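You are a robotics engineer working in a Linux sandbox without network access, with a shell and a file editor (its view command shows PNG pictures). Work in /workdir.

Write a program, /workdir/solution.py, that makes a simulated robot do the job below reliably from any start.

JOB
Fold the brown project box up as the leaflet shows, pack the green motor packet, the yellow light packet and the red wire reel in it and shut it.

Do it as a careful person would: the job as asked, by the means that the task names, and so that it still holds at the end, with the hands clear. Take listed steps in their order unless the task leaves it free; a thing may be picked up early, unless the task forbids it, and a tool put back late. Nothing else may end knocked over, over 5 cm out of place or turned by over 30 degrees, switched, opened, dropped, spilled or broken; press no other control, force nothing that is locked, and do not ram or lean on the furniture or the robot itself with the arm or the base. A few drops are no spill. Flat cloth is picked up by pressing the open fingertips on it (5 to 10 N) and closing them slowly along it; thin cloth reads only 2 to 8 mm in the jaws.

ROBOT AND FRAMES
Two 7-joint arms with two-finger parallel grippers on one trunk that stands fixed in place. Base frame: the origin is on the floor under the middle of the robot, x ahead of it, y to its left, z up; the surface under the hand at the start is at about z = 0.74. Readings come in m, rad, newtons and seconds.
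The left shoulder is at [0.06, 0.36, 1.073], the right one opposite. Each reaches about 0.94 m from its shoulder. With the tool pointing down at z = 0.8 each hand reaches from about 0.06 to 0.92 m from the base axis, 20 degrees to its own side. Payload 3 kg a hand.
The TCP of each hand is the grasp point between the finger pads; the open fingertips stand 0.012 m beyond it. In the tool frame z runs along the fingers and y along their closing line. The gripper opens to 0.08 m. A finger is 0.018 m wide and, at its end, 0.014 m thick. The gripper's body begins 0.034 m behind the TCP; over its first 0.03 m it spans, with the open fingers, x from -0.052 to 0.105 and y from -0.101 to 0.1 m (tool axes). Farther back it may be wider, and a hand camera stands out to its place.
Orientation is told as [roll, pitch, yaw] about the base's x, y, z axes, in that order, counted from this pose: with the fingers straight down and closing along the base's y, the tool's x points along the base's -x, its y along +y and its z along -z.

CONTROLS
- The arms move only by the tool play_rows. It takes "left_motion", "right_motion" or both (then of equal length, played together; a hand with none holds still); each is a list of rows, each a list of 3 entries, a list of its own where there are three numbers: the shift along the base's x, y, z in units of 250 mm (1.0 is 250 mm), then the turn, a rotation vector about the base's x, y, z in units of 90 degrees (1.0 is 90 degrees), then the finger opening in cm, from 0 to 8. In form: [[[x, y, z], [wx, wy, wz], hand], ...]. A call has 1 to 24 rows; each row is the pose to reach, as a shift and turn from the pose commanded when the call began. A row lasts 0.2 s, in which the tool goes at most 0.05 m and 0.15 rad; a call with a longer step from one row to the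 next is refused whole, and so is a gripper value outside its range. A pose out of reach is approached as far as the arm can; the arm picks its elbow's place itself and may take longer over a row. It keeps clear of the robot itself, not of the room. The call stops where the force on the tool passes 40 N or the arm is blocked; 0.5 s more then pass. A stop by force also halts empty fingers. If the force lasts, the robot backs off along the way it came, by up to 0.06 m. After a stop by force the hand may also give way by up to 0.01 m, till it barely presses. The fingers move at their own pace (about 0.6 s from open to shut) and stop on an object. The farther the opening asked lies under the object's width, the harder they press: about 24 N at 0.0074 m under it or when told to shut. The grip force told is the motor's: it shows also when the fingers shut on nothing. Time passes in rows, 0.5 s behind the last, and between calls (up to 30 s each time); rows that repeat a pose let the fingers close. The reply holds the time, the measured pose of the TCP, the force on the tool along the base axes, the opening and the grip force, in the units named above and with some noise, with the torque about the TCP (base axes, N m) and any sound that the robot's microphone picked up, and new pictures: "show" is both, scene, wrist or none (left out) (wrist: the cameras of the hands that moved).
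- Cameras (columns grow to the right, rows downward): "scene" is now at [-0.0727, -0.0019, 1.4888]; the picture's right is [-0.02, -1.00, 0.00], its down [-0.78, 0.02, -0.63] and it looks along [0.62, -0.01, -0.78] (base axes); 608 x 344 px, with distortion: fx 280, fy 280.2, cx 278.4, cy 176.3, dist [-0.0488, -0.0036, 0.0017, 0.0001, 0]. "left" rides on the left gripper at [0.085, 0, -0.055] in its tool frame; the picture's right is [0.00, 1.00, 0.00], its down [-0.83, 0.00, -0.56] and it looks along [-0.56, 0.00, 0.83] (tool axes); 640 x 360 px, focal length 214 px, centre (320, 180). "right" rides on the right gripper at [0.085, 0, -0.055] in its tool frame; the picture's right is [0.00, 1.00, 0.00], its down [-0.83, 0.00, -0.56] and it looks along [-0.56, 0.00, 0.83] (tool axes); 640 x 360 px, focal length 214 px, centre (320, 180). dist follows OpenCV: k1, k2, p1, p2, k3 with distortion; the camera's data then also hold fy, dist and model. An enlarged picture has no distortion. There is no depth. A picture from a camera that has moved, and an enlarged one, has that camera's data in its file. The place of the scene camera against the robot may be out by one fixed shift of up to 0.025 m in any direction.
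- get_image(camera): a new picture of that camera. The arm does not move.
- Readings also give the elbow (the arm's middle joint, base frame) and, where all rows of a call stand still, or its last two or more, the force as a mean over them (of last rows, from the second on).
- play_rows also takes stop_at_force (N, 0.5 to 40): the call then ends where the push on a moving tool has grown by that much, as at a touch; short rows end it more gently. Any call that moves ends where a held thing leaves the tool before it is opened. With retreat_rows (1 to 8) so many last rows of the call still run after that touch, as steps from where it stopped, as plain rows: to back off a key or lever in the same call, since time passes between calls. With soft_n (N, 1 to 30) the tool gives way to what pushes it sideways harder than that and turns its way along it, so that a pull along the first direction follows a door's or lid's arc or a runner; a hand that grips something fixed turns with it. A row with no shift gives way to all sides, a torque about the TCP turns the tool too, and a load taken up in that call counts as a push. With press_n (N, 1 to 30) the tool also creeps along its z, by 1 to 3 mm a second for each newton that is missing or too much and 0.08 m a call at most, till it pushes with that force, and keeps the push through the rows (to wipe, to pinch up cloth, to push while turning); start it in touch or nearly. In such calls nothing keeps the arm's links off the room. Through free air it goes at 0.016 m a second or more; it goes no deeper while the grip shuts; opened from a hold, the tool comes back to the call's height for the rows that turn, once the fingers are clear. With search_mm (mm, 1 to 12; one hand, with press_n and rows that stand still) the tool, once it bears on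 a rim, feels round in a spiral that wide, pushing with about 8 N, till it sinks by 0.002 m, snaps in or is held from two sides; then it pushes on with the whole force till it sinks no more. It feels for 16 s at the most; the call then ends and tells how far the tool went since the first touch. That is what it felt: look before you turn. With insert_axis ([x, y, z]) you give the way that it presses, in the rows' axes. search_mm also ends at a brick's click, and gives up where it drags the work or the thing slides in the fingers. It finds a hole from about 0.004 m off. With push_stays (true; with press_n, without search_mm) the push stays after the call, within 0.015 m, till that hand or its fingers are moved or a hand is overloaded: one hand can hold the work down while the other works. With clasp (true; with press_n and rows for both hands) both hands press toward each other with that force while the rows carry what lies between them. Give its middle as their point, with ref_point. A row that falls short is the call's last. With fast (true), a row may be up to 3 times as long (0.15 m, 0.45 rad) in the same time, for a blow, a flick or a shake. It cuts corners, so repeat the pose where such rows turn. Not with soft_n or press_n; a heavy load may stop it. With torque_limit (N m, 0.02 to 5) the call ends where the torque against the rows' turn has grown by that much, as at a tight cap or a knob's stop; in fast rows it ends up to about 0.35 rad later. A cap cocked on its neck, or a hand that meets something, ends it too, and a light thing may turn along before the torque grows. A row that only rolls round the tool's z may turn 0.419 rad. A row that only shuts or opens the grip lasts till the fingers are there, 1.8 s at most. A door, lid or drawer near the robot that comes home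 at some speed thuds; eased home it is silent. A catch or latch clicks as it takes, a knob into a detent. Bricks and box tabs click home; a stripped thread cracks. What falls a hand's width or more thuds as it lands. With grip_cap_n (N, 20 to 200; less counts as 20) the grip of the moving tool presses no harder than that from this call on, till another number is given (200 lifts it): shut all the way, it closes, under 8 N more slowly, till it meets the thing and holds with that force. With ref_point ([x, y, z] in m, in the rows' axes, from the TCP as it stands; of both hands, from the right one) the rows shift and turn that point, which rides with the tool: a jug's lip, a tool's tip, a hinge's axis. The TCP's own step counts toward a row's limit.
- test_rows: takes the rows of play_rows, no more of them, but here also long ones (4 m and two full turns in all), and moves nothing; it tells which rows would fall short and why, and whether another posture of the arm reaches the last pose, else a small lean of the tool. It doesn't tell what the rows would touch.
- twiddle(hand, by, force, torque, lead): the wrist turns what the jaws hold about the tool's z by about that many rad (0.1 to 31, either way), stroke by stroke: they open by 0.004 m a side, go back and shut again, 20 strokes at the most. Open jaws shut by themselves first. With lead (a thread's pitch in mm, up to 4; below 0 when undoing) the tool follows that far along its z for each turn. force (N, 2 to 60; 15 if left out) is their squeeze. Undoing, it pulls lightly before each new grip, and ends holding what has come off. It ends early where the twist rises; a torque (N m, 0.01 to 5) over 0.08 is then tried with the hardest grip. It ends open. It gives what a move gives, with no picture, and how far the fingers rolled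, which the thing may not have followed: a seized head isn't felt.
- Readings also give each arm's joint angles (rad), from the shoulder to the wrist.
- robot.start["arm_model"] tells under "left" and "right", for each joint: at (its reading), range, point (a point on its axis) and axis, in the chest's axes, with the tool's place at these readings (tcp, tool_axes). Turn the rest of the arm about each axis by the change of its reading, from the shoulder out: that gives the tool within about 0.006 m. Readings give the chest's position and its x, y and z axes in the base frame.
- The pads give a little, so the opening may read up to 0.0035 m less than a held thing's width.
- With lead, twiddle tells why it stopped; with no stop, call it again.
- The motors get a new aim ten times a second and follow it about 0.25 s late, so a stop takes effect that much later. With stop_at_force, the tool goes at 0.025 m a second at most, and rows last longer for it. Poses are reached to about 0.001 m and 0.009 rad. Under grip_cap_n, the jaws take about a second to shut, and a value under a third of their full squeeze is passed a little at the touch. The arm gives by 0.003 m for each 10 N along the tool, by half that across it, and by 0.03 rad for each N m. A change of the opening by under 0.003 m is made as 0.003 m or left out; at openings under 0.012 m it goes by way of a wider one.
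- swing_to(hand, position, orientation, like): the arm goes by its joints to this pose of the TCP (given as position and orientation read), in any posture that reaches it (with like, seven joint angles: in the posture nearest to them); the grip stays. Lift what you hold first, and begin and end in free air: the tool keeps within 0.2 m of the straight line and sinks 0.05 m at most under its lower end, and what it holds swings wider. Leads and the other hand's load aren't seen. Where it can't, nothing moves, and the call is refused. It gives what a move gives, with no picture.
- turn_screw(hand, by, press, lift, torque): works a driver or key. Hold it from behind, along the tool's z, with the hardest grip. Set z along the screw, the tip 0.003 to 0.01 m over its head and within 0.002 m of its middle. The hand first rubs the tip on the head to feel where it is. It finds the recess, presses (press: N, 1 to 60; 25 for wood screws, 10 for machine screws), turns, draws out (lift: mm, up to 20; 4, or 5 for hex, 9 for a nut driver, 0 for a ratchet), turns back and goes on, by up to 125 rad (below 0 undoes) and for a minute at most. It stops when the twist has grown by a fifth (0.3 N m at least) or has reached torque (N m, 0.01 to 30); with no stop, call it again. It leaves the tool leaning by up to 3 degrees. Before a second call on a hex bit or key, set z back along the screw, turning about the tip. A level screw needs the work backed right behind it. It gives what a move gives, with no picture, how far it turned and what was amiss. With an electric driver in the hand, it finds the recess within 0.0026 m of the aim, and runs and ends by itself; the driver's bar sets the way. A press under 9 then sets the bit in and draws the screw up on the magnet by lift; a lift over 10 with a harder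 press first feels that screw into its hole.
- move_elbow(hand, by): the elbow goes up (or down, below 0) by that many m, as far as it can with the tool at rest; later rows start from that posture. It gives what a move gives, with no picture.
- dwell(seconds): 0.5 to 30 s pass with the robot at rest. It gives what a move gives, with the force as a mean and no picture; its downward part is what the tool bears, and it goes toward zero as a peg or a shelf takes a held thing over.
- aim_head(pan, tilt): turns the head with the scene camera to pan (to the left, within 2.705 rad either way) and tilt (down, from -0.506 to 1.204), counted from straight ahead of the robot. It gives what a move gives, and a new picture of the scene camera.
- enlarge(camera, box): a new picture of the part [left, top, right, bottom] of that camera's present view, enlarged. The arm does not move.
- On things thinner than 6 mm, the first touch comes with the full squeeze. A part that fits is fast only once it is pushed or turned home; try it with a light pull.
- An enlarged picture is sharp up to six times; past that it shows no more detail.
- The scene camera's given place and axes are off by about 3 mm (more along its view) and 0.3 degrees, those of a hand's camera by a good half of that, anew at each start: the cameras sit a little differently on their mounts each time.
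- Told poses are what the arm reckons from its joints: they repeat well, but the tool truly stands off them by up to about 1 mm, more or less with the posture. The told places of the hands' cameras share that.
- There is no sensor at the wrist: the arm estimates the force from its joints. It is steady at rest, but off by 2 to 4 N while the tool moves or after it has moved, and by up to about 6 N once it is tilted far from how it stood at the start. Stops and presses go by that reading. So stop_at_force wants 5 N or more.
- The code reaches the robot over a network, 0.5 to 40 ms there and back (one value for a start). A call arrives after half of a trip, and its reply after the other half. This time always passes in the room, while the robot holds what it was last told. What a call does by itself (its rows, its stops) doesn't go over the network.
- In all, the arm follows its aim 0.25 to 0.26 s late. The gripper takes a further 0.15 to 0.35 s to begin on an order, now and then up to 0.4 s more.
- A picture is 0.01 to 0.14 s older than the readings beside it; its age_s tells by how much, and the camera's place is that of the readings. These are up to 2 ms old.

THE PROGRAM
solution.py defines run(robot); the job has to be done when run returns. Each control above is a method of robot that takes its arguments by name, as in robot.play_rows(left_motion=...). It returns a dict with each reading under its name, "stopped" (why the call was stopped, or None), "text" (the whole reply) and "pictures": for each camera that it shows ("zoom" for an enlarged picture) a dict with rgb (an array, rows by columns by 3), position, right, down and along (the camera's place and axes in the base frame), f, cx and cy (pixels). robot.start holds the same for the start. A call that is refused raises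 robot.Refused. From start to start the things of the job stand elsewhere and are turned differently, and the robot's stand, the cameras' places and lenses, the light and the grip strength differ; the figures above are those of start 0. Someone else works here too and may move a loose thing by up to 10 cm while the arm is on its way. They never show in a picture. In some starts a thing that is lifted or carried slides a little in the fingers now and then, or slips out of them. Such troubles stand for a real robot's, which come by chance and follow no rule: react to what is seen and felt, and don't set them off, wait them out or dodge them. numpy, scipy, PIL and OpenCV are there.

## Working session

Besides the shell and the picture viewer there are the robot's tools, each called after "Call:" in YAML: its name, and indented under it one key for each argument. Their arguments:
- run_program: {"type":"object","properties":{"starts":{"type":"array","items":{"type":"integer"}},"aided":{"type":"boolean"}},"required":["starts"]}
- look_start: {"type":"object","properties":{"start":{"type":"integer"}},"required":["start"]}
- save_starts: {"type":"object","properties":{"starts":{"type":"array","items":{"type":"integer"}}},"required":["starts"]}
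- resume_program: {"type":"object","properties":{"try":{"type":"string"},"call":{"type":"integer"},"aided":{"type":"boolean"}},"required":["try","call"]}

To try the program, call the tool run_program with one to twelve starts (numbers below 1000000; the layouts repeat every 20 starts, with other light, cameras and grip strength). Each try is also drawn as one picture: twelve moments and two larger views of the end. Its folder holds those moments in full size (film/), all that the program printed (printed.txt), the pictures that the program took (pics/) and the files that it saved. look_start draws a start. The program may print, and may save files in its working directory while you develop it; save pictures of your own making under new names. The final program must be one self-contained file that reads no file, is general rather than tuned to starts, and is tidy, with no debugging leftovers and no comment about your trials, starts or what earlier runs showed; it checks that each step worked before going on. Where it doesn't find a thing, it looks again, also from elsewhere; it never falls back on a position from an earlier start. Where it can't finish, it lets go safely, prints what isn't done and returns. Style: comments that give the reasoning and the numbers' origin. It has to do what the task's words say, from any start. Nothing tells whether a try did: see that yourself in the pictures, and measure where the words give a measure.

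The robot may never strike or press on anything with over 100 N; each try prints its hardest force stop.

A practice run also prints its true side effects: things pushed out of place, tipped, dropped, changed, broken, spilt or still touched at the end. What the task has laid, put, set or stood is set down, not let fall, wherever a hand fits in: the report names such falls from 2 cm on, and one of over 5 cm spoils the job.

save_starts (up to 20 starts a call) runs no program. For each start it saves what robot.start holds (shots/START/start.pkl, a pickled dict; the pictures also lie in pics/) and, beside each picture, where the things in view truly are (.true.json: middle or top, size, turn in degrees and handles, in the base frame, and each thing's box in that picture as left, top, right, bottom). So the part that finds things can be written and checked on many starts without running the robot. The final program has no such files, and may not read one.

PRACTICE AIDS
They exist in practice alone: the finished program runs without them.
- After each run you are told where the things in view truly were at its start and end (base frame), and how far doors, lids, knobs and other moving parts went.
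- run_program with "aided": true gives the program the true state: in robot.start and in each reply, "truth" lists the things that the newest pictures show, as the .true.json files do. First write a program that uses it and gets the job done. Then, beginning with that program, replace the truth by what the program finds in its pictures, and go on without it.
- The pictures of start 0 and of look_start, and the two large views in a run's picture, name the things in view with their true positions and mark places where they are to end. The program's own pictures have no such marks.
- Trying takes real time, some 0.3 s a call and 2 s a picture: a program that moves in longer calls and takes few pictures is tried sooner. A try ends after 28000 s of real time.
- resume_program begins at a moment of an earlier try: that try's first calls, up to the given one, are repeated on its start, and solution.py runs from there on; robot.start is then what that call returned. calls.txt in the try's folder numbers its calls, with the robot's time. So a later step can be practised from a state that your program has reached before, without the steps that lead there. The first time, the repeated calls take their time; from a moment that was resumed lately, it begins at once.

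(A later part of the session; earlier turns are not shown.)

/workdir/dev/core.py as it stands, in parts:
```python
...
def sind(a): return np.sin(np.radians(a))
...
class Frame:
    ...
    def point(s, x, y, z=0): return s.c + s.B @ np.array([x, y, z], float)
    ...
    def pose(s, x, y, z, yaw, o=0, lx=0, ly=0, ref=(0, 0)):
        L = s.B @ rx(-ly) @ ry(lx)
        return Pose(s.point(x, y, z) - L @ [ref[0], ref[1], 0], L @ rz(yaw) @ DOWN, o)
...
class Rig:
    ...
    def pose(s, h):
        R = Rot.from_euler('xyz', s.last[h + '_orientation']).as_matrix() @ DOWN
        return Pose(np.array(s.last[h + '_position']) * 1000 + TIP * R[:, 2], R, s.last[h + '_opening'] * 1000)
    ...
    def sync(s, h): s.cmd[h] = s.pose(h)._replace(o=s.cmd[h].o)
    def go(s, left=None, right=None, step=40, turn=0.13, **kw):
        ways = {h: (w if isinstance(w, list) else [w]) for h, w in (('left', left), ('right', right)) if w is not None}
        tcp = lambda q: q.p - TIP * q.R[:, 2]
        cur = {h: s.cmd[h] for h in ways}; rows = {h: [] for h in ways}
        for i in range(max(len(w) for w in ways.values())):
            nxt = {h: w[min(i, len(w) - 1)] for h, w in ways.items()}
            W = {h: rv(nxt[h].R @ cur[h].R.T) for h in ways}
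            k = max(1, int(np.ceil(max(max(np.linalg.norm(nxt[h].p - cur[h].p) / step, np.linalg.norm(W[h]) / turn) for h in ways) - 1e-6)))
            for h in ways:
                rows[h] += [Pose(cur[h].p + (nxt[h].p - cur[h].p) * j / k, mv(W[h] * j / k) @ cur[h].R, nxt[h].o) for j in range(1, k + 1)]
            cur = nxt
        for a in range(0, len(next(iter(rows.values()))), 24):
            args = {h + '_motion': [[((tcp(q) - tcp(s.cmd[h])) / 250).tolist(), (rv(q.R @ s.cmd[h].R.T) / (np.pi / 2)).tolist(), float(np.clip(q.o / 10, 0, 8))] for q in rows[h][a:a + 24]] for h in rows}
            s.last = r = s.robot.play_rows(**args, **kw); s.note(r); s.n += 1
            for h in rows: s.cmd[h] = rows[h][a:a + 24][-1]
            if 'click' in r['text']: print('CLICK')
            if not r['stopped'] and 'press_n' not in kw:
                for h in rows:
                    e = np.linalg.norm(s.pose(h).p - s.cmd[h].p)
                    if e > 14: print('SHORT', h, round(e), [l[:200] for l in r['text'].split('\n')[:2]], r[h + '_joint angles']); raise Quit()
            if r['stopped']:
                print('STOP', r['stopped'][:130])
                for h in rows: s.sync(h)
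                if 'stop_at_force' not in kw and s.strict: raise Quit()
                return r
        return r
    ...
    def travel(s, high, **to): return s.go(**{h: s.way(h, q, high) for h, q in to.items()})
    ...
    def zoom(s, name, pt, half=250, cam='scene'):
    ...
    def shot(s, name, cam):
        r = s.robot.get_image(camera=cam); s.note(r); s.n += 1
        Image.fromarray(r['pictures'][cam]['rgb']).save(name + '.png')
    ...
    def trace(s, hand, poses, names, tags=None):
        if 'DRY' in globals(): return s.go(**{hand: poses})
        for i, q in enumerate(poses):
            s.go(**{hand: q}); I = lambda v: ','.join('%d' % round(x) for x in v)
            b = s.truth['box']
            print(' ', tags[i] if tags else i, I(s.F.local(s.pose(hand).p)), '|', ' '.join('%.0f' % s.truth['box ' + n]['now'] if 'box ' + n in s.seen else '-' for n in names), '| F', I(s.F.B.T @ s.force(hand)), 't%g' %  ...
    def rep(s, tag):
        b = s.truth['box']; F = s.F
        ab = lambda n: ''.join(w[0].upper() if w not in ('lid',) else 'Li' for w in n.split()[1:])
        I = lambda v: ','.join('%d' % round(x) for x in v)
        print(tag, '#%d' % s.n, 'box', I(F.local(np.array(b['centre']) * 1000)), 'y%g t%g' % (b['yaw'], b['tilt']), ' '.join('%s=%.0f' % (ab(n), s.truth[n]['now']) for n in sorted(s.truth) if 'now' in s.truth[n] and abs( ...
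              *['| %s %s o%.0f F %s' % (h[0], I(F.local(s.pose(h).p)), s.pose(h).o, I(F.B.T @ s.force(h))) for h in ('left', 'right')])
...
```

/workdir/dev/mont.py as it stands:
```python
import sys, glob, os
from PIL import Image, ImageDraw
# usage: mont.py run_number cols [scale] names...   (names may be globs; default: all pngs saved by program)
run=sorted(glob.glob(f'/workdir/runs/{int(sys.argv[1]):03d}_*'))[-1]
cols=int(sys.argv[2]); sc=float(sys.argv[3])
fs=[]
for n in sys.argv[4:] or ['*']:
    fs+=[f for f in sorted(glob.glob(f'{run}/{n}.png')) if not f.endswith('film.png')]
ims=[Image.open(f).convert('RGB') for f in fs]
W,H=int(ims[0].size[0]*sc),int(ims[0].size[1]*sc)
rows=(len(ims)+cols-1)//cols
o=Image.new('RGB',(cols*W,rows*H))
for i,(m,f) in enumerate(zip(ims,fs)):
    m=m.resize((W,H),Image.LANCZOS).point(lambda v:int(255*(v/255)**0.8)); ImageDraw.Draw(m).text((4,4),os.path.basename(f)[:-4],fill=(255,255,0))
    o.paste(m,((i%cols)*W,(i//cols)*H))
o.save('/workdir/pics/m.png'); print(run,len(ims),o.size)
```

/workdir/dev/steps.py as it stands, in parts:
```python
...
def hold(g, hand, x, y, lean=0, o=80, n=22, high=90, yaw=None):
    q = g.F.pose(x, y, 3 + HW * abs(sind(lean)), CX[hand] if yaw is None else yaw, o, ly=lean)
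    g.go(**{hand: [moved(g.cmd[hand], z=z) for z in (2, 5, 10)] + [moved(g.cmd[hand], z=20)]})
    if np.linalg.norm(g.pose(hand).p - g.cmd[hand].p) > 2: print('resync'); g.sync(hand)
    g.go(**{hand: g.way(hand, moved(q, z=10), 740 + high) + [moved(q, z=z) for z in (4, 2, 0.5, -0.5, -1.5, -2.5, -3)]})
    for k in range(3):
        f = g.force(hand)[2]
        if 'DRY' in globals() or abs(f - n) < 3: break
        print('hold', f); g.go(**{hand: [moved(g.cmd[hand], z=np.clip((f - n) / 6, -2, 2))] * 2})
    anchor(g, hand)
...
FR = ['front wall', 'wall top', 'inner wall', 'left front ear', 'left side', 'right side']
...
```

Call:
resume_program:
  try: "038_start0"
  call: 42
  aided: true

```text
start 0: the program ran to its end; ended at 182 s after 32 calls; force stops 0; side effects: hk box front is still touched; hk box inner is still touched; picture: runs/040_start0/film.png
truly, at the start (base frame, m): brown project box middle [0.541, 0.001, 0.741], turned -74.0 degrees; green motor packet middle [0.624, 0.235, 0.75], turned -130.0 degrees; brown project box inside top [0.542, 0.002, 0.743], turned -74.0 degrees; yellow light packet middle [0.434, 0.17, 0.749], turned 28.0 degrees; red wire reel middle [0.583, -0.242, 0.75], turned 102.0 degrees; brown project box right back ear middle [0.646, -0.083, 0.741], turned to 0.0 degrees (shut 90.0, open 0.0); brown project box right side middle [0.571, -0.105, 0.741], turned to 0.0 degrees (shut 90.0, open 0.0); deck spacer middle [0.586, 0.52, 0.766], turned 90.0 degrees; brass thumb nut middle [0.526, 0.52, 0.754], turned 90.0 degrees; brown project box right lid wing middle [0.716, -0.052, 0.741], turned to 0.0 degrees (shut 90.0, open 0.0); brown project box left back ear middle [0.585, 0.129, 0.741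], turned to 0.0 degrees (shut 90.0, open 0.0); brown project box right front ear middle [0.494, -0.127, 0.741], turned to -0.0 degrees (shut 90.0, open 0.0); rover battery middle [0.466, 0.527, 0.755], turned -90.0 degrees; brown project box left lid wing middle [0.661, 0.14, 0.741], turned to 0.0 degrees (shut 90.0, open 0.0); brown project box left side middle [0.51, 0.108, 0.741], turned to 0.0 degrees (shut 90.0, open 0.0); deck spacer middle [0.586, 0.57, 0.766], turned 90.0 degrees
truly, at the end (base frame, m): brown project box middle [0.529, -0.031, 0.741], turned 2.0 degrees; green motor packet middle [0.644, 0.264, 0.75], turned -180.0 degrees; brown project box inside top [0.529, -0.029, 0.743], turned 2.0 degrees; yellow light packet middle [0.433, 0.274, 0.749], turned 0.0 degrees; red wire reel middle [0.584, -0.258, 0.75], turned 102.0 degrees; brown project box wall top middle [0.531, -0.083, 0.784], turned to 97.8 degrees (shut 90.0, open 0.0); brown project box inner wall middle [0.53, -0.062, 0.773], turned to 21.1 degrees (shut 90.0, open 0.0); brown project box front wall middle [0.531, -0.087, 0.763], turned to 90.6 degrees (shut 90.0, open 0.0); brown project box right front ear middle [0.593, -0.081, 0.763], turned to 91.8 degrees (shut 90.0, open 0.0); brown project box left front ear middle [0.469, -0.085, 0.763], turned to 91.8 degrees (shut 90.0, open 0.0); brown project box right side middle [0.618, -0.028, 0.763], turned to 90.6 degrees (shut 90.0, open 0.0); brown project box lid flap middle [0.522, 0.189, 0.742], turned to 0.0 degrees (shut 90.0, open 0.0); brown project box left side middle [0.441, -0.034, 0.763], turned to 90.6 degrees (shut 90.0, open 0.0); brown project box lid middle [0.524, 0.121, 0.742], turned to -0.0 degrees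 (shut 90.0, open 0.0); brown project box back wall middle [0.527, 0.048, 0.742], turned to 0.0 degrees (shut 90.0, open 0.0); brown project box right lid wing middle [0.624, 0.126, 0.742], turned to 0.3 degrees (shut 90.0, open 0.0)
truly, parts that move: brown project box right back ear turns from 90 (shut) to 0 (open) degrees: 0 at the start, -12 to 0 on the way, -12 at the end; brown project box right side turns from 90 (shut) to 0 (open) degrees: 0 at the start, 0 to 90.6 on the way, 90.6 at the end; brown project box right lid wing turns from 90 (shut) to 0 (open) degrees: 0 at the start, 0 to 0.3 on the way, 0.3 at the end; brown project box left back ear turns from 90 (shut) to 0 (open) degrees: 0 at the start, -13.4 to 0 on the way, -13.4 at the end; brown project box right front ear turns from 90 (shut) to 0 (open) degrees: -0 at the start, -0 to 98.4 on the way, 91.8 at the end; brown project box left lid wing turns from 90 (shut) to 0 (open) degrees: 0 at the start, 0 to 0.4 on the way, 0.4 at the end; brown project box left side turns from 90 (shut) to 0 (open) degrees: 0 at the start, 0 to 90.6 on the way, 90.6 at the end; brown project box lid turns from 90 (shut) to 0 (open) degrees: 0.2 at the start, -0.1 to 0.4 on the way, -0 at the end
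resync
hold 5.7
hold 8.0
hold 12.3
held #5 box 0,0,1 y2 t0 LBE=-13 LFE=91 LS=89 RBE=-12 RFE=91 RS=88 | l 3,30,5 o80 F -7,3,17 | r 2,-160,70 o0 F -1,1,1
up #11 box 0,1,1 y2 t0 FW=86 IW=4 LBE=-13 LFE=91 LS=89 RBE=-12 RFE=91 RS=88 WT=13 | l 4,31,5 o80 F -3,4,16 | r 0,-68,57 o0 F 3,-2,2
off #12 box 1,0,1 y2 t0 FW=48 LBE=-13 LFE=91 LS=89 RBE=-12 RFE=91 RS=88 WT=8 | l 4,30,5 o80 F -3,4,16 | r 1,-149,50 o0 F 0,0,1
hold 6.5
hold 9.0
hold 14.2
held #17 box 0,0,1 y2 t0 FW=47 LBE=-13 RBE=-12 RFE=91 RS=88 WT=8 | l 2,82,7 o80 F -6,2,19 | r 1,-149,50 o0 F 1,1,2
  0 1,-76,65 | 91 16 6 91 - - | F 2,-2,2 
  1 1,-66,60 | 91 28 12 93 - - | F -1,-2,3 
  2 1,-61,55 | 91 40 12 94 - 88 | F -1,-3,2 
  (-27, 59, 22) 1,-47,52 | 91 56 10 98 88 88 | F 1,-3,4 t1
  (-24, 54, 22) 1,-43,49 | 91 64 10 98 88 88 | F 0,-3,4 
  (-23, 49, 22) 1,-41,43 | 91 73 10 98 88 88 | F 1,-1,3 
  (-23, 44, 22) 1,-41,39 | 91 81 10 98 88 88 | F 1,-1,5 
  (-24, 39, 22) 1,-41,34 | 91 87 12 97 89 89 | F 3,0,5 
  (-26, 34, 22) 1,-43,28 | 90 98 12 94 90 90 | F 3,2,6 
unheld #30 box -1,-1,1 y2 t0 FW=90 IW=12 LFE=92 LS=90 RFE=92 RS=90 WT=98 | l 5,203,89 o80 F -1,1,0 | r 1,-44,28 o40 F 2,2,7
STOP stopped in row 2 (right hand): the held thing left the tool; the commanded pose is now the measured one
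quit #32 box -1,0,1 y2 t0 FW=91 IW=21 LFE=92 LS=91 RFE=92 RS=91 WT=98 | l 5,202,89 o80 F 0,1,0 | r 1,-41,28 o33 F 1,2,5
```

```bash
cd /workdir; tail -5 runs/040_start0/calls.txt; cd dev; python3 - <<'E'
s=open('core.py').read()
s=s.replace("        for a in range(0, len(next(iter(rows.values()))), 24):\n","        a = -24; lost = 0\n        while a + 24 < len(next(iter(rows.values()))):\n            a += 24\n")
s=s.replace("            if r['stopped']:\n","""            if r['stopped'] and 'left the tool' in r['stopped'] and lost < 4:
                print('lost'); lost += 1; a += int(r['stopped'].split('row ')[1].split()[0]) - 1 - 24
                for h in rows: s.sync(h)
            elif r['stopped']:
""")
open('core.py','w').write(s)
s=open('steps.py').read()
s=s.replace("(4, 2, 0.5, -0.5, -1.5, -2.5, -3)","(4, 2, 0, -2, -4, -6, -7)").replace("np.clip((f - n) / 6, -2, 2)","np.clip((f - n) / 3, -3, 3)")
open('steps.py','w').write(s)
E
cat > t3.py <<'E'
def main(g):
    Q = lambda o, z, roll=0: g.F.pose(0, -58.1, z - o * sind(roll), 0, o, ly=-roll, ref=(0, -o / 2))
    A = ((36, 31, 16), (33, 27, 9), (29, 23, 3), (24, 18, 0), (20, 15, 0), (16, 14, 0), (12, 14, 0), (6, 14, 0), (6, 14, 0))
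    g.trace('right', [Q(*a) for a in A], FR, A); g.rep('pinched')
    g.go(right=[g.F.pose(0, -53, 14, 0, 40)] * 4); g.rep('open')
    g.go(right=[g.F.pose(0, -53, 80, 0, 40), g.F.pose(0, -153, 120, 0, 40)]); g.rep('free')
    g.zoom('b2', g.F.point(0, -20, 30), 150); g.rep('end')
E
./mk t3 n
```

```text
70 177.4 s get_image
71 177.4 s enlarge
72 179.9 s play_rows
73 181.8 s play_rows
74 181.8 s enlarge
```

Call:
resume_program:
  try: "040_start0"
  call: 71
  aided: true

```text
start 0: the program ran to its end; ended at 191 s after 13 calls; force stops 0; side effects: hk box back is still touched; picture: runs/041_start0/film.png
truly, at the start (base frame, m): brown project box middle [0.541, 0.001, 0.741], turned -74.0 degrees; green motor packet middle [0.624, 0.235, 0.75], turned -130.0 degrees; brown project box inside top [0.542, 0.002, 0.743], turned -74.0 degrees; yellow light packet middle [0.434, 0.17, 0.749], turned 28.0 degrees; red wire reel middle [0.583, -0.242, 0.75], turned 102.0 degrees; brown project box right back ear middle [0.646, -0.083, 0.741], turned to 0.0 degrees (shut 90.0, open 0.0); brown project box right side middle [0.571, -0.105, 0.741], turned to 0.0 degrees (shut 90.0, open 0.0); deck spacer middle [0.586, 0.52, 0.766], turned 90.0 degrees; brass thumb nut middle [0.526, 0.52, 0.754], turned 90.0 degrees; brown project box right lid wing middle [0.716, -0.052, 0.741], turned to 0.0 degrees (shut 90.0, open 0.0); brown project box left back ear middle [0.585, 0.129, 0.741], turned to 0.0 degrees (shut 90.0, open 0.0); brown project box right front ear middle [0.494, -0.127, 0.741], turned to -0.0 degrees (shut 90.0, open 0.0); rover battery middle [0.466, 0.527, 0.755], turned -90.0 degrees; brown project box left lid wing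 middle [0.661, 0.14, 0.741], turned to 0.0 degrees (shut 90.0, open 0.0); brown project box left side middle [0.51, 0.108, 0.741], turned to 0.0 degrees (shut 90.0, open 0.0); deck spacer middle [0.586, 0.57, 0.766], turned 90.0 degrees
truly, at the end (base frame, m): brown project box middle [0.53, -0.032, 0.741], turned 2.0 degrees; brown project box inside top [0.53, -0.031, 0.743], turned 2.0 degrees; yellow light packet middle [0.433, 0.274, 0.749], turned 0.0 degrees; red wire reel middle [0.584, -0.258, 0.75], turned 102.0 degrees; brown project box back wall middle [0.528, 0.046, 0.741], turned to -0.1 degrees (shut 90.0, open 0.0); brown project box lid middle [0.526, 0.119, 0.742], turned to 0.4 degrees (shut 90.0, open 0.0); brown project box right back ear middle [0.622, 0.047, 0.763], turned to -12.0 degrees (shut 90.0, open 0.0); brown project box left back ear middle [0.433, 0.042, 0.763], turned to -13.4 degrees (shut 90.0, open 0.0); brown project box wall top middle [0.532, -0.114, 0.779], turned to 56.7 degrees (shut 90.0, open 0.0); brown project box inner wall middle [0.532, -0.096, 0.794], turned to 34.9 degrees (shut 90.0, open 0.0); brown project box right lid wing middle [0.626, 0.124, 0.742], turned to 0.3 degrees (shut 90.0, open 0.0); brown project box left lid wing middle [0.426, 0.119, 0.742], turned to 0.4 degrees (shut 90.0, open 0.0); brown project box right side middle [0.62, -0.03, 0.763], turned to 88.6 degrees (shut 90.0, open 0.0); brown project box left side middle [0.441, -0.035, 0.763], turned to 89.0 degrees (shut 90.0, open 0.0); brown project box lid flap middle [0.524, 0.187, 0.742], turned to 0.0 degrees (shut 90.0, open 0.0); brown project box front wall middle [0.532, -0.102, 0.759], turned to 52.0 degrees (shut 90.0, open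 0.0)
truly, parts that move: brown project box right back ear turns from 90 (shut) to 0 (open) degrees: 0 at the start, -12 to 0 on the way, -12 at the end; brown project box right side turns from 90 (shut) to 0 (open) degrees: 0 at the start, 0 to 90.7 on the way, 88.6 at the end; brown project box right lid wing turns from 90 (shut) to 0 (open) degrees: 0 at the start, 0 to 0.3 on the way, 0.3 at the end; brown project box left back ear turns from 90 (shut) to 0 (open) degrees: 0 at the start, -13.4 to 0 on the way, -13.4 at the end; brown project box right front ear turns from 90 (shut) to 0 (open) degrees: -0 at the start, -0 to 98.4 on the way, 89.5 at the end; brown project box left lid wing turns from 90 (shut) to 0 (open) degrees: 0 at the start, 0 to 0.4 on the way, 0.4 at the end; brown project box left side turns from 90 (shut) to 0 (open) degrees: 0 at the start, 0 to 90.6 on the way, 89 at the end; brown project box lid turns from 90 (shut) to 0 (open) degrees: 0.2 at the start, -0.1 to 0.4 on the way, 0.4 at the end
  (36, 31, 16) 1,-40,27 | 90 98 18 93 90 91 | F 2,3,6 
  (33, 27, 9) 0,-41,25 | 90 98 27 92 91 91 | F 3,4,3 
  (29, 23, 3) 0,-43,23 | 90 98 38 91 91 91 | F 1,3,5 
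  (24, 18, 0) -1,-46,18 | 90 98 52 90 91 91 | F -1,5,6 
  (20, 15, 0) 0,-47,16 | 90 98 58 90 91 91 | F -3,4,8 
  (16, 14, 0) 0,-48,16 | 89 97 60 90 91 91 | F -4,6,11 
  (12, 14, 0) 0,-48,16 | 88 94 65 90 91 91 | F -2,8,10 
  (6, 14, 0) 0,-49,17 | 88 93 67 90 91 91 | F 0,13,9 
  (6, 14, 0) 0,-50,17 | 89 93 67 90 91 91 | F 0,13,8 
pinched #9 box 0,-1,1 y2 t0 FW=89 IW=67 LBE=-13 LFE=90 LS=91 RBE=-12 RFE=90 RS=91 WT=93 | l 2,81,7 o80 F -4,-2,18 | r 0,-50,17 o20 F 0,13,8
open #10 box 0,-1,1 y2 t0 FW=88 IW=58 LBE=-13 LFE=90 LS=90 RBE=-12 RFE=90 RS=91 WT=95 | l 2,81,7 o80 F -4,-1,18 | r 0,-54,13 o40 F -2,3,2
free #11 box 0,-1,1 y2 t0 IW=35 LBE=-13 LS=89 RBE=-12 RS=89 WT=57 | l 2,81,7 o80 F -4,0,19 | r 0,-154,119 o40 F -2,3,0
end #13 box 0,-1,1 y2 t0 IW=35 LBE=-13 LS=89 RBE=-12 RS=89 WT=57 | l 2,81,7 o80 F -4,0,19 | r 0,-154,119 o40 F -2,3,0
```

```bash
cd /workdir/dev; cat > t3.py <<'E'
def main(g):
    Q = lambda o, z, roll=0: g.F.pose(0, -58.1, z - o * sind(roll), 0, o, ly=-roll, ref=(0, -o / 2))
    A = ((40, 29, 16), (40, 23, 9), (37, 17, 3), (36, 10, 0), (32, 6, 0), (26, 6, 0), (21, 7, 0), (16, 8, 0), (12, 9, 0), (6, 10, 0), (6, 10, 0), (2, 8, 0), (2, 6, 0))
    g.trace('right', [Q(*a) for a in A], FR, A); g.rep('pinched')
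    g.go(right=[g.F.pose(0, -53, 8, 0, 40)] * 4); g.rep('open')
    g.go(right=[g.F.pose(0, -53, 80, 0, 40), g.F.pose(0, -153, 120, 0, 40)]); g.rep('free')
    g.zoom('b2', g.F.point(0, -20, 30), 150); g.rep('end')
E
./mk t3 n
```

```text
(no output)
```

Call:
resume_program:
  try: "040_start0"
  call: 72
  aided: true

```text
start 0: the program ran to its end; ended at 199 s after 18 calls; force stops 0; side effects: hk box inner is still touched; picture: runs/042_start0/film.png
truly, at the start (base frame, m): brown project box middle [0.541, 0.001, 0.741], turned -74.0 degrees; green motor packet middle [0.624, 0.235, 0.75], turned -130.0 degrees; brown project box inside top [0.542, 0.002, 0.743], turned -74.0 degrees; yellow light packet middle [0.434, 0.17, 0.749], turned 28.0 degrees; red wire reel middle [0.583, -0.242, 0.75], turned 102.0 degrees; brown project box right back ear middle [0.646, -0.083, 0.741], turned to 0.0 degrees (shut 90.0, open 0.0); brown project box right side middle [0.571, -0.105, 0.741], turned to 0.0 degrees (shut 90.0, open 0.0); deck spacer middle [0.586, 0.52, 0.766], turned 90.0 degrees; brass thumb nut middle [0.526, 0.52, 0.754], turned 90.0 degrees; brown project box right lid wing middle [0.716, -0.052, 0.741], turned to 0.0 degrees (shut 90.0, open 0.0); brown project box left back ear middle [0.585, 0.129, 0.741], turned to 0.0 degrees (shut 90.0, open 0.0); brown project box right front ear middle [0.494, -0.127, 0.741], turned to -0.0 degrees (shut 90.0, open 0.0); rover battery middle [0.466, 0.527, 0.755], turned -90.0 degrees; brown project box left lid wing middle [0.661, 0.14, 0.741], turned to 0.0 degrees (shut 90.0, open 0.0); brown project box left side middle [0.51, 0.108, 0.741], turned to 0.0 degrees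 (shut 90.0, open 0.0); deck spacer middle [0.586, 0.57, 0.766], turned 90.0 degrees
truly, at the end (base frame, m): brown project box middle [0.532, -0.132, 0.81], turned 1.0 degrees; brown project box inside top [0.532, -0.13, 0.811], turned 1.0 degrees; yellow light packet middle [0.433, 0.274, 0.749], turned 0.0 degrees; red wire reel middle [0.584, -0.258, 0.75], turned 102.0 degrees; brown project box inner wall middle [0.533, -0.179, 0.877], turned to 53.9 degrees (shut 90.0, open 0.0); brown project box wall top middle [0.533, -0.202, 0.87], turned to 50.1 degrees (shut 90.0, open 0.0); brown project box front wall middle [0.533, -0.195, 0.848], turned to 47.6 degrees (shut 90.0, open 0.0); brown project box right front ear middle [0.595, -0.175, 0.848], turned to 88.5 degrees (shut 90.0, open 0.0); brown project box left front ear middle [0.47, -0.177, 0.848], turned to 88.8 degrees (shut 90.0, open 0.0); brown project box right side middle [0.621, -0.123, 0.831], turned to 88.5 degrees (shut 90.0, open 0.0); brown project box left side middle [0.442, -0.127, 0.831], turned to 88.9 degrees (shut 90.0, open 0.0); brown project box lid flap middle [0.527, 0.078, 0.746], turned to 0.1 degrees (shut 90.0, open 0.0); brown project box back wall middle [0.53, -0.058, 0.786], turned to 1.1 degrees (shut 90.0, open 0.0); brown project box right back ear middle [0.625, -0.05, 0.806], turned to -12.0 degrees (shut 90.0, open 0.0); brown project box left back ear middle [0.435, -0.054, 0.806], turned to -13.4 degrees (shut 90.0, open 0.0); brown project box lid middle [0.529, 0.012, 0.765], turned to 1.2 degrees (shut 90.0, open 0.0)
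truly, parts that move: brown project box right back ear turns from 90 (shut) to 0 (open) degrees: 0 at the start, -12 to 0 on the way, -12 at the end; brown project box right side turns from 90 (shut) to 0 (open) degrees: 0 at the start, 0 to 90.6 on the way, 88.5 at the end; brown project box right lid wing turns from 90 (shut) to 0 (open) degrees: 0 at the start, 0 to 0.3 on the way, 0.3 at the end; brown project box left back ear turns from 90 (shut) to 0 (open) degrees: 0 at the start, -13.4 to 0 on the way, -13.4 at the end; brown project box right front ear turns from 90 (shut) to 0 (open) degrees: -0 at the start, -0 to 93.7 on the way, 88.5 at the end; brown project box left lid wing turns from 90 (shut) to 0 (open) degrees: 0 at the start, 0 to 0.4 on the way, 0.4 at the end; brown project box left side turns from 90 (shut) to 0 (open) degrees: 0 at the start, 0 to 90.6 on the way, 88.9 at the end; brown project box wall top turns from 90 (shut) to 0 (open) degrees: 97.6 at the start, 50.1 to 98.6 on the way, 50.1 at the end
  (40, 29, 16) 0,-39,24 | 91 99 20 92 91 91 | F 1,1,6 
  (40, 23, 9) 0,-38,20 | 91 99 27 92 91 91 | F 1,3,5 
  (37, 17, 3) 0,-40,16 | 91 98 36 91 91 91 | F -1,2,4 
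  (36, 10, 0) 1,-41,10 | 91 98 40 91 91 91 | F 0,0,6 
  (32, 6, 0) 0,-43,5 | 90 98 46 90 91 91 | F -1,0,4 
lost
  (26, 6, 0) 0,-45,6 | 88 89 66 90 90 90 | F -1,1,0 
  (21, 7, 0) 0,-47,8 | 88 90 70 90 90 90 | F -2,1,1 t1
  (16, 8, 0) -1,-50,8 | 88 81 85 90 90 90 | F 0,1,1 t2
  (12, 9, 0) -1,-52,8 | 89 73 100 90 90 90 | F 2,1,2 t2
  (6, 10, 0) -1,-55,10 | 90 71 109 90 90 90 | F -1,1,2 
  (6, 10, 0) -1,-55,10 | 90 71 109 90 90 90 | F -1,1,2 
  (2, 8, 0) -1,-57,8 | 90 71 109 90 90 90 | F -1,2,2 
  (2, 6, 0) -1,-56,6 | 90 71 109 90 90 90 | F 0,1,2 
pinched #14 box -1,-3,2 y2 t0 FW=90 IW=109 LFE=90 LS=90 RBE=-12 RFE=90 RS=90 WT=71 | l 7,203,89 o80 F -1,0,-1 | r -1,-56,6 o9 F 0,1,2
open #15 box -1,2,2 y2 t0 FW=55 IW=61 LFE=89 LS=89 RBE=-12 RFE=88 RS=89 WT=57 | l 7,203,89 o80 F -1,0,-1 | r 0,-53,8 o40 F -2,0,0
free #16 box 0,-100,70 y1 t18 FW=48 IW=54 LBE=-13 LFE=89 LS=89 RBE=-12 RFE=88 RS=88 WT=50 | l 7,203,89 o80 F -1,1,-3 | r -1,-153,120 o40 F -1,2,1
end #18 box 0,-100,70 y1 t18 FW=48 IW=54 LBE=-13 LFE=89 LS=89 RBE=-12 RFE=88 RS=88 WT=50 | l 7,203,89 o80 F -1,1,-3 | r -1,-153,120 o40 F -1,2,1
```

```bash
cd /workdir; cat runs/025_start0/pics/025_zoom.json; cat > dev/t3.py <<'E'
def main(g):
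    g.travel(900, right=g.F.pose(47, -85, 55, 90, 80, ly=0), left=g.F.pose(0, 300, 160, -90, 80))
    g.shot('w0', 'right')
    for i, (x, y, z) in enumerate(((47, -40, 30), (-47, -40, 30), (47, -120, 30), (85, -60, 40), (85, 60, 40), (85, 150, 40), (60, 210, 40), (0, 40, 220))):
        g.travel(780, right=g.F.pose(x, y + 20, z, 90, 80))
        g.shot('w%d' % (i + 1), 'right')
    g.rep('end')
E
dev/mk t3 n; sed -n 17,20p runs/025_start0/calls.txt
```

```text
{"position": [-0.0726, -0.0018, 1.4888], "right": [-0.0211, -0.9998, 0.0], "down": [-0.7804, 0.0165, -0.625], "along": [0.6249, -0.0132, -0.7806], "f": 1160.2, "cx": 335.0, "cy": 172.1, "age_s": 0.028}17 42.3 s play_rows
18 44.5 s play_rows
19 44.5 s enlarge
20 46.8 s play_rows
```

Call:
resume_program:
  try: "025_start0"
  call: 19
  aided: true

```text
start 0: the program ran to its end; ended at 62 s after 18 calls; force stops 0; side effects: none; picture: runs/043_start0/film.png
truly, at the start (base frame, m): brown project box middle [0.541, 0.001, 0.741], turned -74.0 degrees; green motor packet middle [0.624, 0.235, 0.75], turned -130.0 degrees; brown project box inside top [0.542, 0.002, 0.743], turned -74.0 degrees; yellow light packet middle [0.434, 0.17, 0.749], turned 28.0 degrees; red wire reel middle [0.583, -0.242, 0.75], turned 102.0 degrees; brown project box right back ear middle [0.646, -0.083, 0.741], turned to 0.0 degrees (shut 90.0, open 0.0); brown project box right side middle [0.571, -0.105, 0.741], turned to 0.0 degrees (shut 90.0, open 0.0); deck spacer middle [0.586, 0.52, 0.766], turned 90.0 degrees; brass thumb nut middle [0.526, 0.52, 0.754], turned 90.0 degrees; brown project box right lid wing middle [0.716, -0.052, 0.741], turned to 0.0 degrees (shut 90.0, open 0.0);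 brown project box left back ear middle [0.585, 0.129, 0.741], turned to 0.0 degrees (shut 90.0, open 0.0); brown project box right front ear middle [0.494, -0.127, 0.741], turned to -0.0 degrees (shut 90.0, open 0.0); rover battery middle [0.466, 0.527, 0.755], turned -90.0 degrees; brown project box left lid wing middle [0.661, 0.14, 0.741], turned to 0.0 degrees (shut 90.0, open 0.0); brown project box left side middle [0.51, 0.108, 0.741], turned to 0.0 degrees (shut 90.0, open 0.0); deck spacer middle [0.586, 0.57, 0.766], turned 90.0 degrees
truly, at the end (base frame, m): brown project box middle [0.523, -0.032, 0.742], turned 0.0 degrees; green motor packet middle [0.644, 0.264, 0.75], turned -180.0 degrees; brown project box inside top [0.523, -0.03, 0.743], turned 0.0 degrees; yellow light packet middle [0.433, 0.274, 0.749], turned 0.0 degrees; red wire reel middle [0.584, -0.258, 0.75], turned 102.0 degrees; brown project box lid flap middle [0.523, 0.188, 0.741], turned to -0.0 degrees (shut 90.0, open 0.0); brown project box lid middle [0.523, 0.119, 0.742], turned to -0.0 degrees (shut 90.0, open 0.0); brown project box back wall middle [0.523, 0.046, 0.742], turned to 0.0 degrees (shut 90.0, open 0.0); brown project box right lid wing middle [0.623, 0.122, 0.742], turned to -0.0 degrees (shut 90.0, open 0.0); brown project box left lid wing middle [0.423, 0.121, 0.742], turned to 0.1 degrees (shut 90.0, open 0.0); brown project box right back ear middle [0.633, 0.046, 0.742], turned to 0.0 degrees (shut 90.0, open 0.0); brown project box right side middle [0.634, -0.032, 0.742], turned to 0.3 degrees (shut 90.0, open 0.0); brown project box left back ear middle [0.413, 0.045, 0.742], turned to 0.1 degrees (shut 90.0, open 0.0); brown project box left side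 middle [0.413, -0.032, 0.742], turned to 0.2 degrees (shut 90.0, open 0.0); brown project box front wall middle [0.523, -0.11, 0.742], turned to -0.0 degrees (shut 90.0, open 0.0); brown project box wall top middle [0.523, -0.135, 0.742], turned to -0.0 degrees (shut 90.0, open 0.0)
truly, parts that move: brown project box right back ear turns from 90 (shut) to 0 (open) degrees: 0 at the start, 0 to 0 on the way, 0 at the end; brown project box right side turns from 90 (shut) to 0 (open) degrees: 0 at the start, 0 to 0.4 on the way, 0.3 at the end; brown project box right lid wing turns from 90 (shut) to 0 (open) degrees: 0 at the start, 0 to 0 on the way, -0 at the end; brown project box left back ear turns from 90 (shut) to 0 (open) degrees: 0 at the start, 0 to 0.1 on the way, 0.1 at the end; brown project box right front ear turns from 90 (shut) to 0 (open) degrees: -0 at the start, -0 to -0 on the way, 0 at the end; brown project box left lid wing turns from 90 (shut) to 0 (open) degrees: 0 at the start, 0 to 0.1 on the way, 0.1 at the end; brown project box left side turns from 90 (shut) to 0 (open) degrees: 0 at the start, 0 to 0.3 on the way, 0.2 at the end; brown project box lid turns from 90 (shut) to 0 (open) degrees: -0 at the start, -0 to -0 on the way, -0 at the end
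end #18 box 0,0,2 y0 t0  | l 0,299,160 o80 F -1,2,0 | r 4,50,219 o80 F 0,2,3
```

```bash
cd /workdir; python3 dev/mont.py 43 3 0.7 'w*'; ls runs/043_start0/pics; cat runs/043_start0/pics/*right.json | head -c 600
```

```text
/workdir/runs/043_start0 9 (1344, 753)
026_zoom.json
026_zoom.png
029_right.json
029_right.png
031_right.json
031_right.png
033_right.json
033_right.png
036_right.json
036_right.png
038_right.json
038_right.png
040_right.json
040_right.png
043_right.json
043_right.png
045_right.json
045_right.png
047_right.json
047_right.png
{"position": [0.5695, -0.2017, 0.861], "right": [-1.0, 0.002, 0.0068], "down": [0.0055, 0.8262, 0.5634], "along": [-0.0045, 0.5633, -0.8262], "f": 213.7, "cx": 320.0, "cy": 180.0, "age_s": 0.022}{"position": [0.57, -0.137, 0.8364], "right": [-1.0, 0.0011, 0.0056], "down": [0.004, 0.8262, 0.5633], "along": [-0.0041, 0.5633, -0.8262], "f": 213.7, "cx": 320.0, "cy": 180.0, "age_s": 0.04}{"position": [0.4757, -0.137, 0.8367], "right": [-1.0, 0.0013, 0.0042], "down": [0.0034, 0.8258, 0.564], "along": [-0.0028, 0.564, -0.8258], "f": 213.7, "cx": 320.0, "cy": 180.0, "age_s": 0.03}{"position": [0.5699
```

View /workdir/pics/m.png

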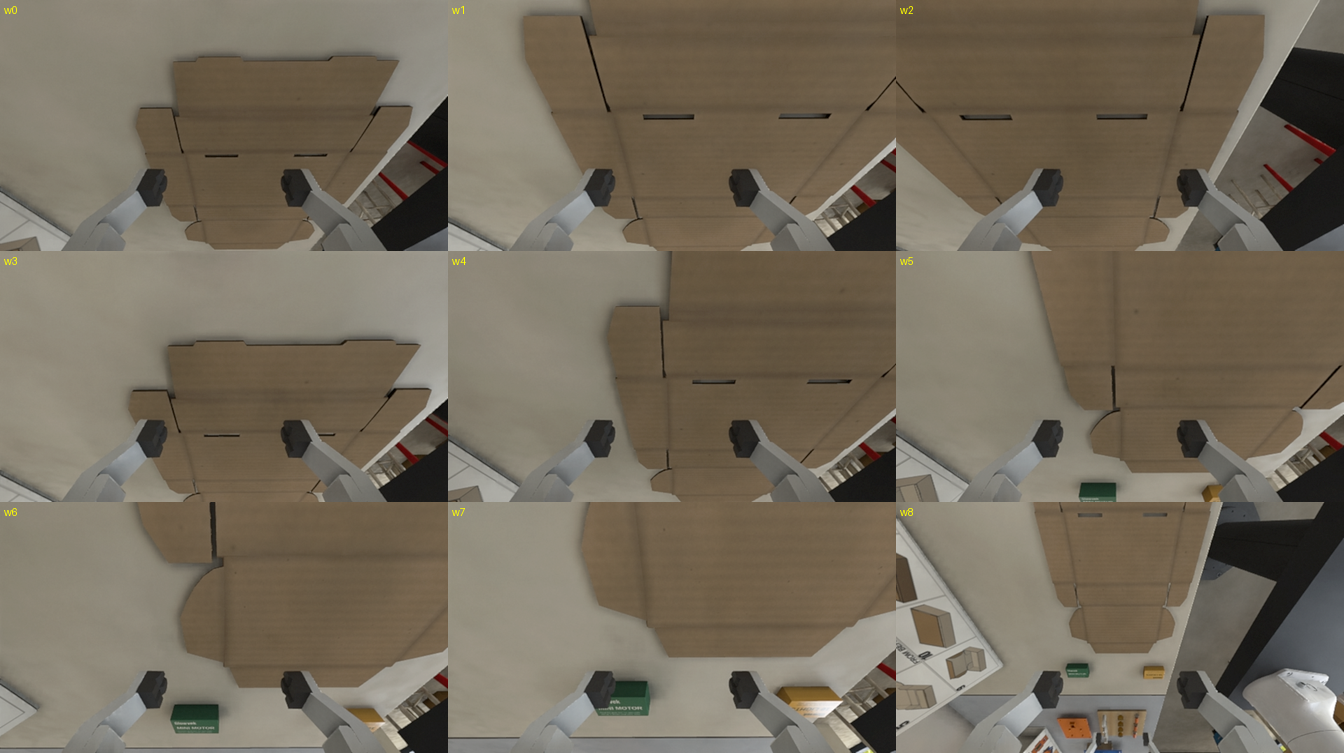

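```bash
cd /workdir; cat > dev/rect.py <<'E'
import json, glob, numpy as np, cv2
def load(f):
    c=json.load(open(f[:-3]+'json')); c['rgb']=cv2.imread(f); return c
def rect(c,org,yaw,x0,x1,y0,y1,z,sc):
    X,Y=np.meshgrid(np.arange(x0,x1,1/sc),np.arange(y1,y0,-1/sc)); a=np.radians(yaw)
    P=np.stack([org[0]+X*np.cos(a)-Y*np.sin(a),org[1]+X*np.sin(a)+Y*np.cos(a),X*0+z],-1)/1000-c['position']
    d=P@c['along']; u=c['cx']+c['f']*(P@c['right'])/d; v=c['cy']+c['f']*(P@c['down'])/d
    im=cv2.remap(c['rgb'],(u-.5).astype('f4'),(v-.5).astype('f4'),cv2.INTER_CUBIC)
    im=np.clip(im*1.5,0,255).astype('u1')
    for x in range(int(np.ceil(x0/10))*10,x1,10):
        cv2.putText(im,str(x),(int((x-x0)*sc)-8,10),0,.3,(0,255,255))
        for y in range(int(np.ceil(y0/10))*10,y1,10):
            cv2.circle(im,(int((x-x0)*sc),int((y1-y)*sc)),1,(255,255,0),-1); cv2.putText(im,str(y),(0,int((y1-y)*sc)+3),0,.3,(0,255,255))
    return im
E
python3 - <<'E'
import sys; sys.path.insert(0,'/workdir/dev')
from rect import *
fs=sorted(glob.glob('/workdir/runs/043_start0/pics/*right.png')); C=[load(f) for f in fs]; o=(522.7,-32.3)
a=rect(C[1],o,-.3,0,140,-115,-35,743,5); b=rect(C[3],o,-.3,0,140,-160,-80,743,5)
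c=rect(C[6],o,-.3,0,140,70,150,743,5); d=rect(C[7],o,-.3,0,140,165,245,743,5)
cv2.imwrite('/workdir/pics/m.png',np.vstack([np.hstack([a,b]),np.hstack([c,d])]))
E
```

```text
(no output)
```

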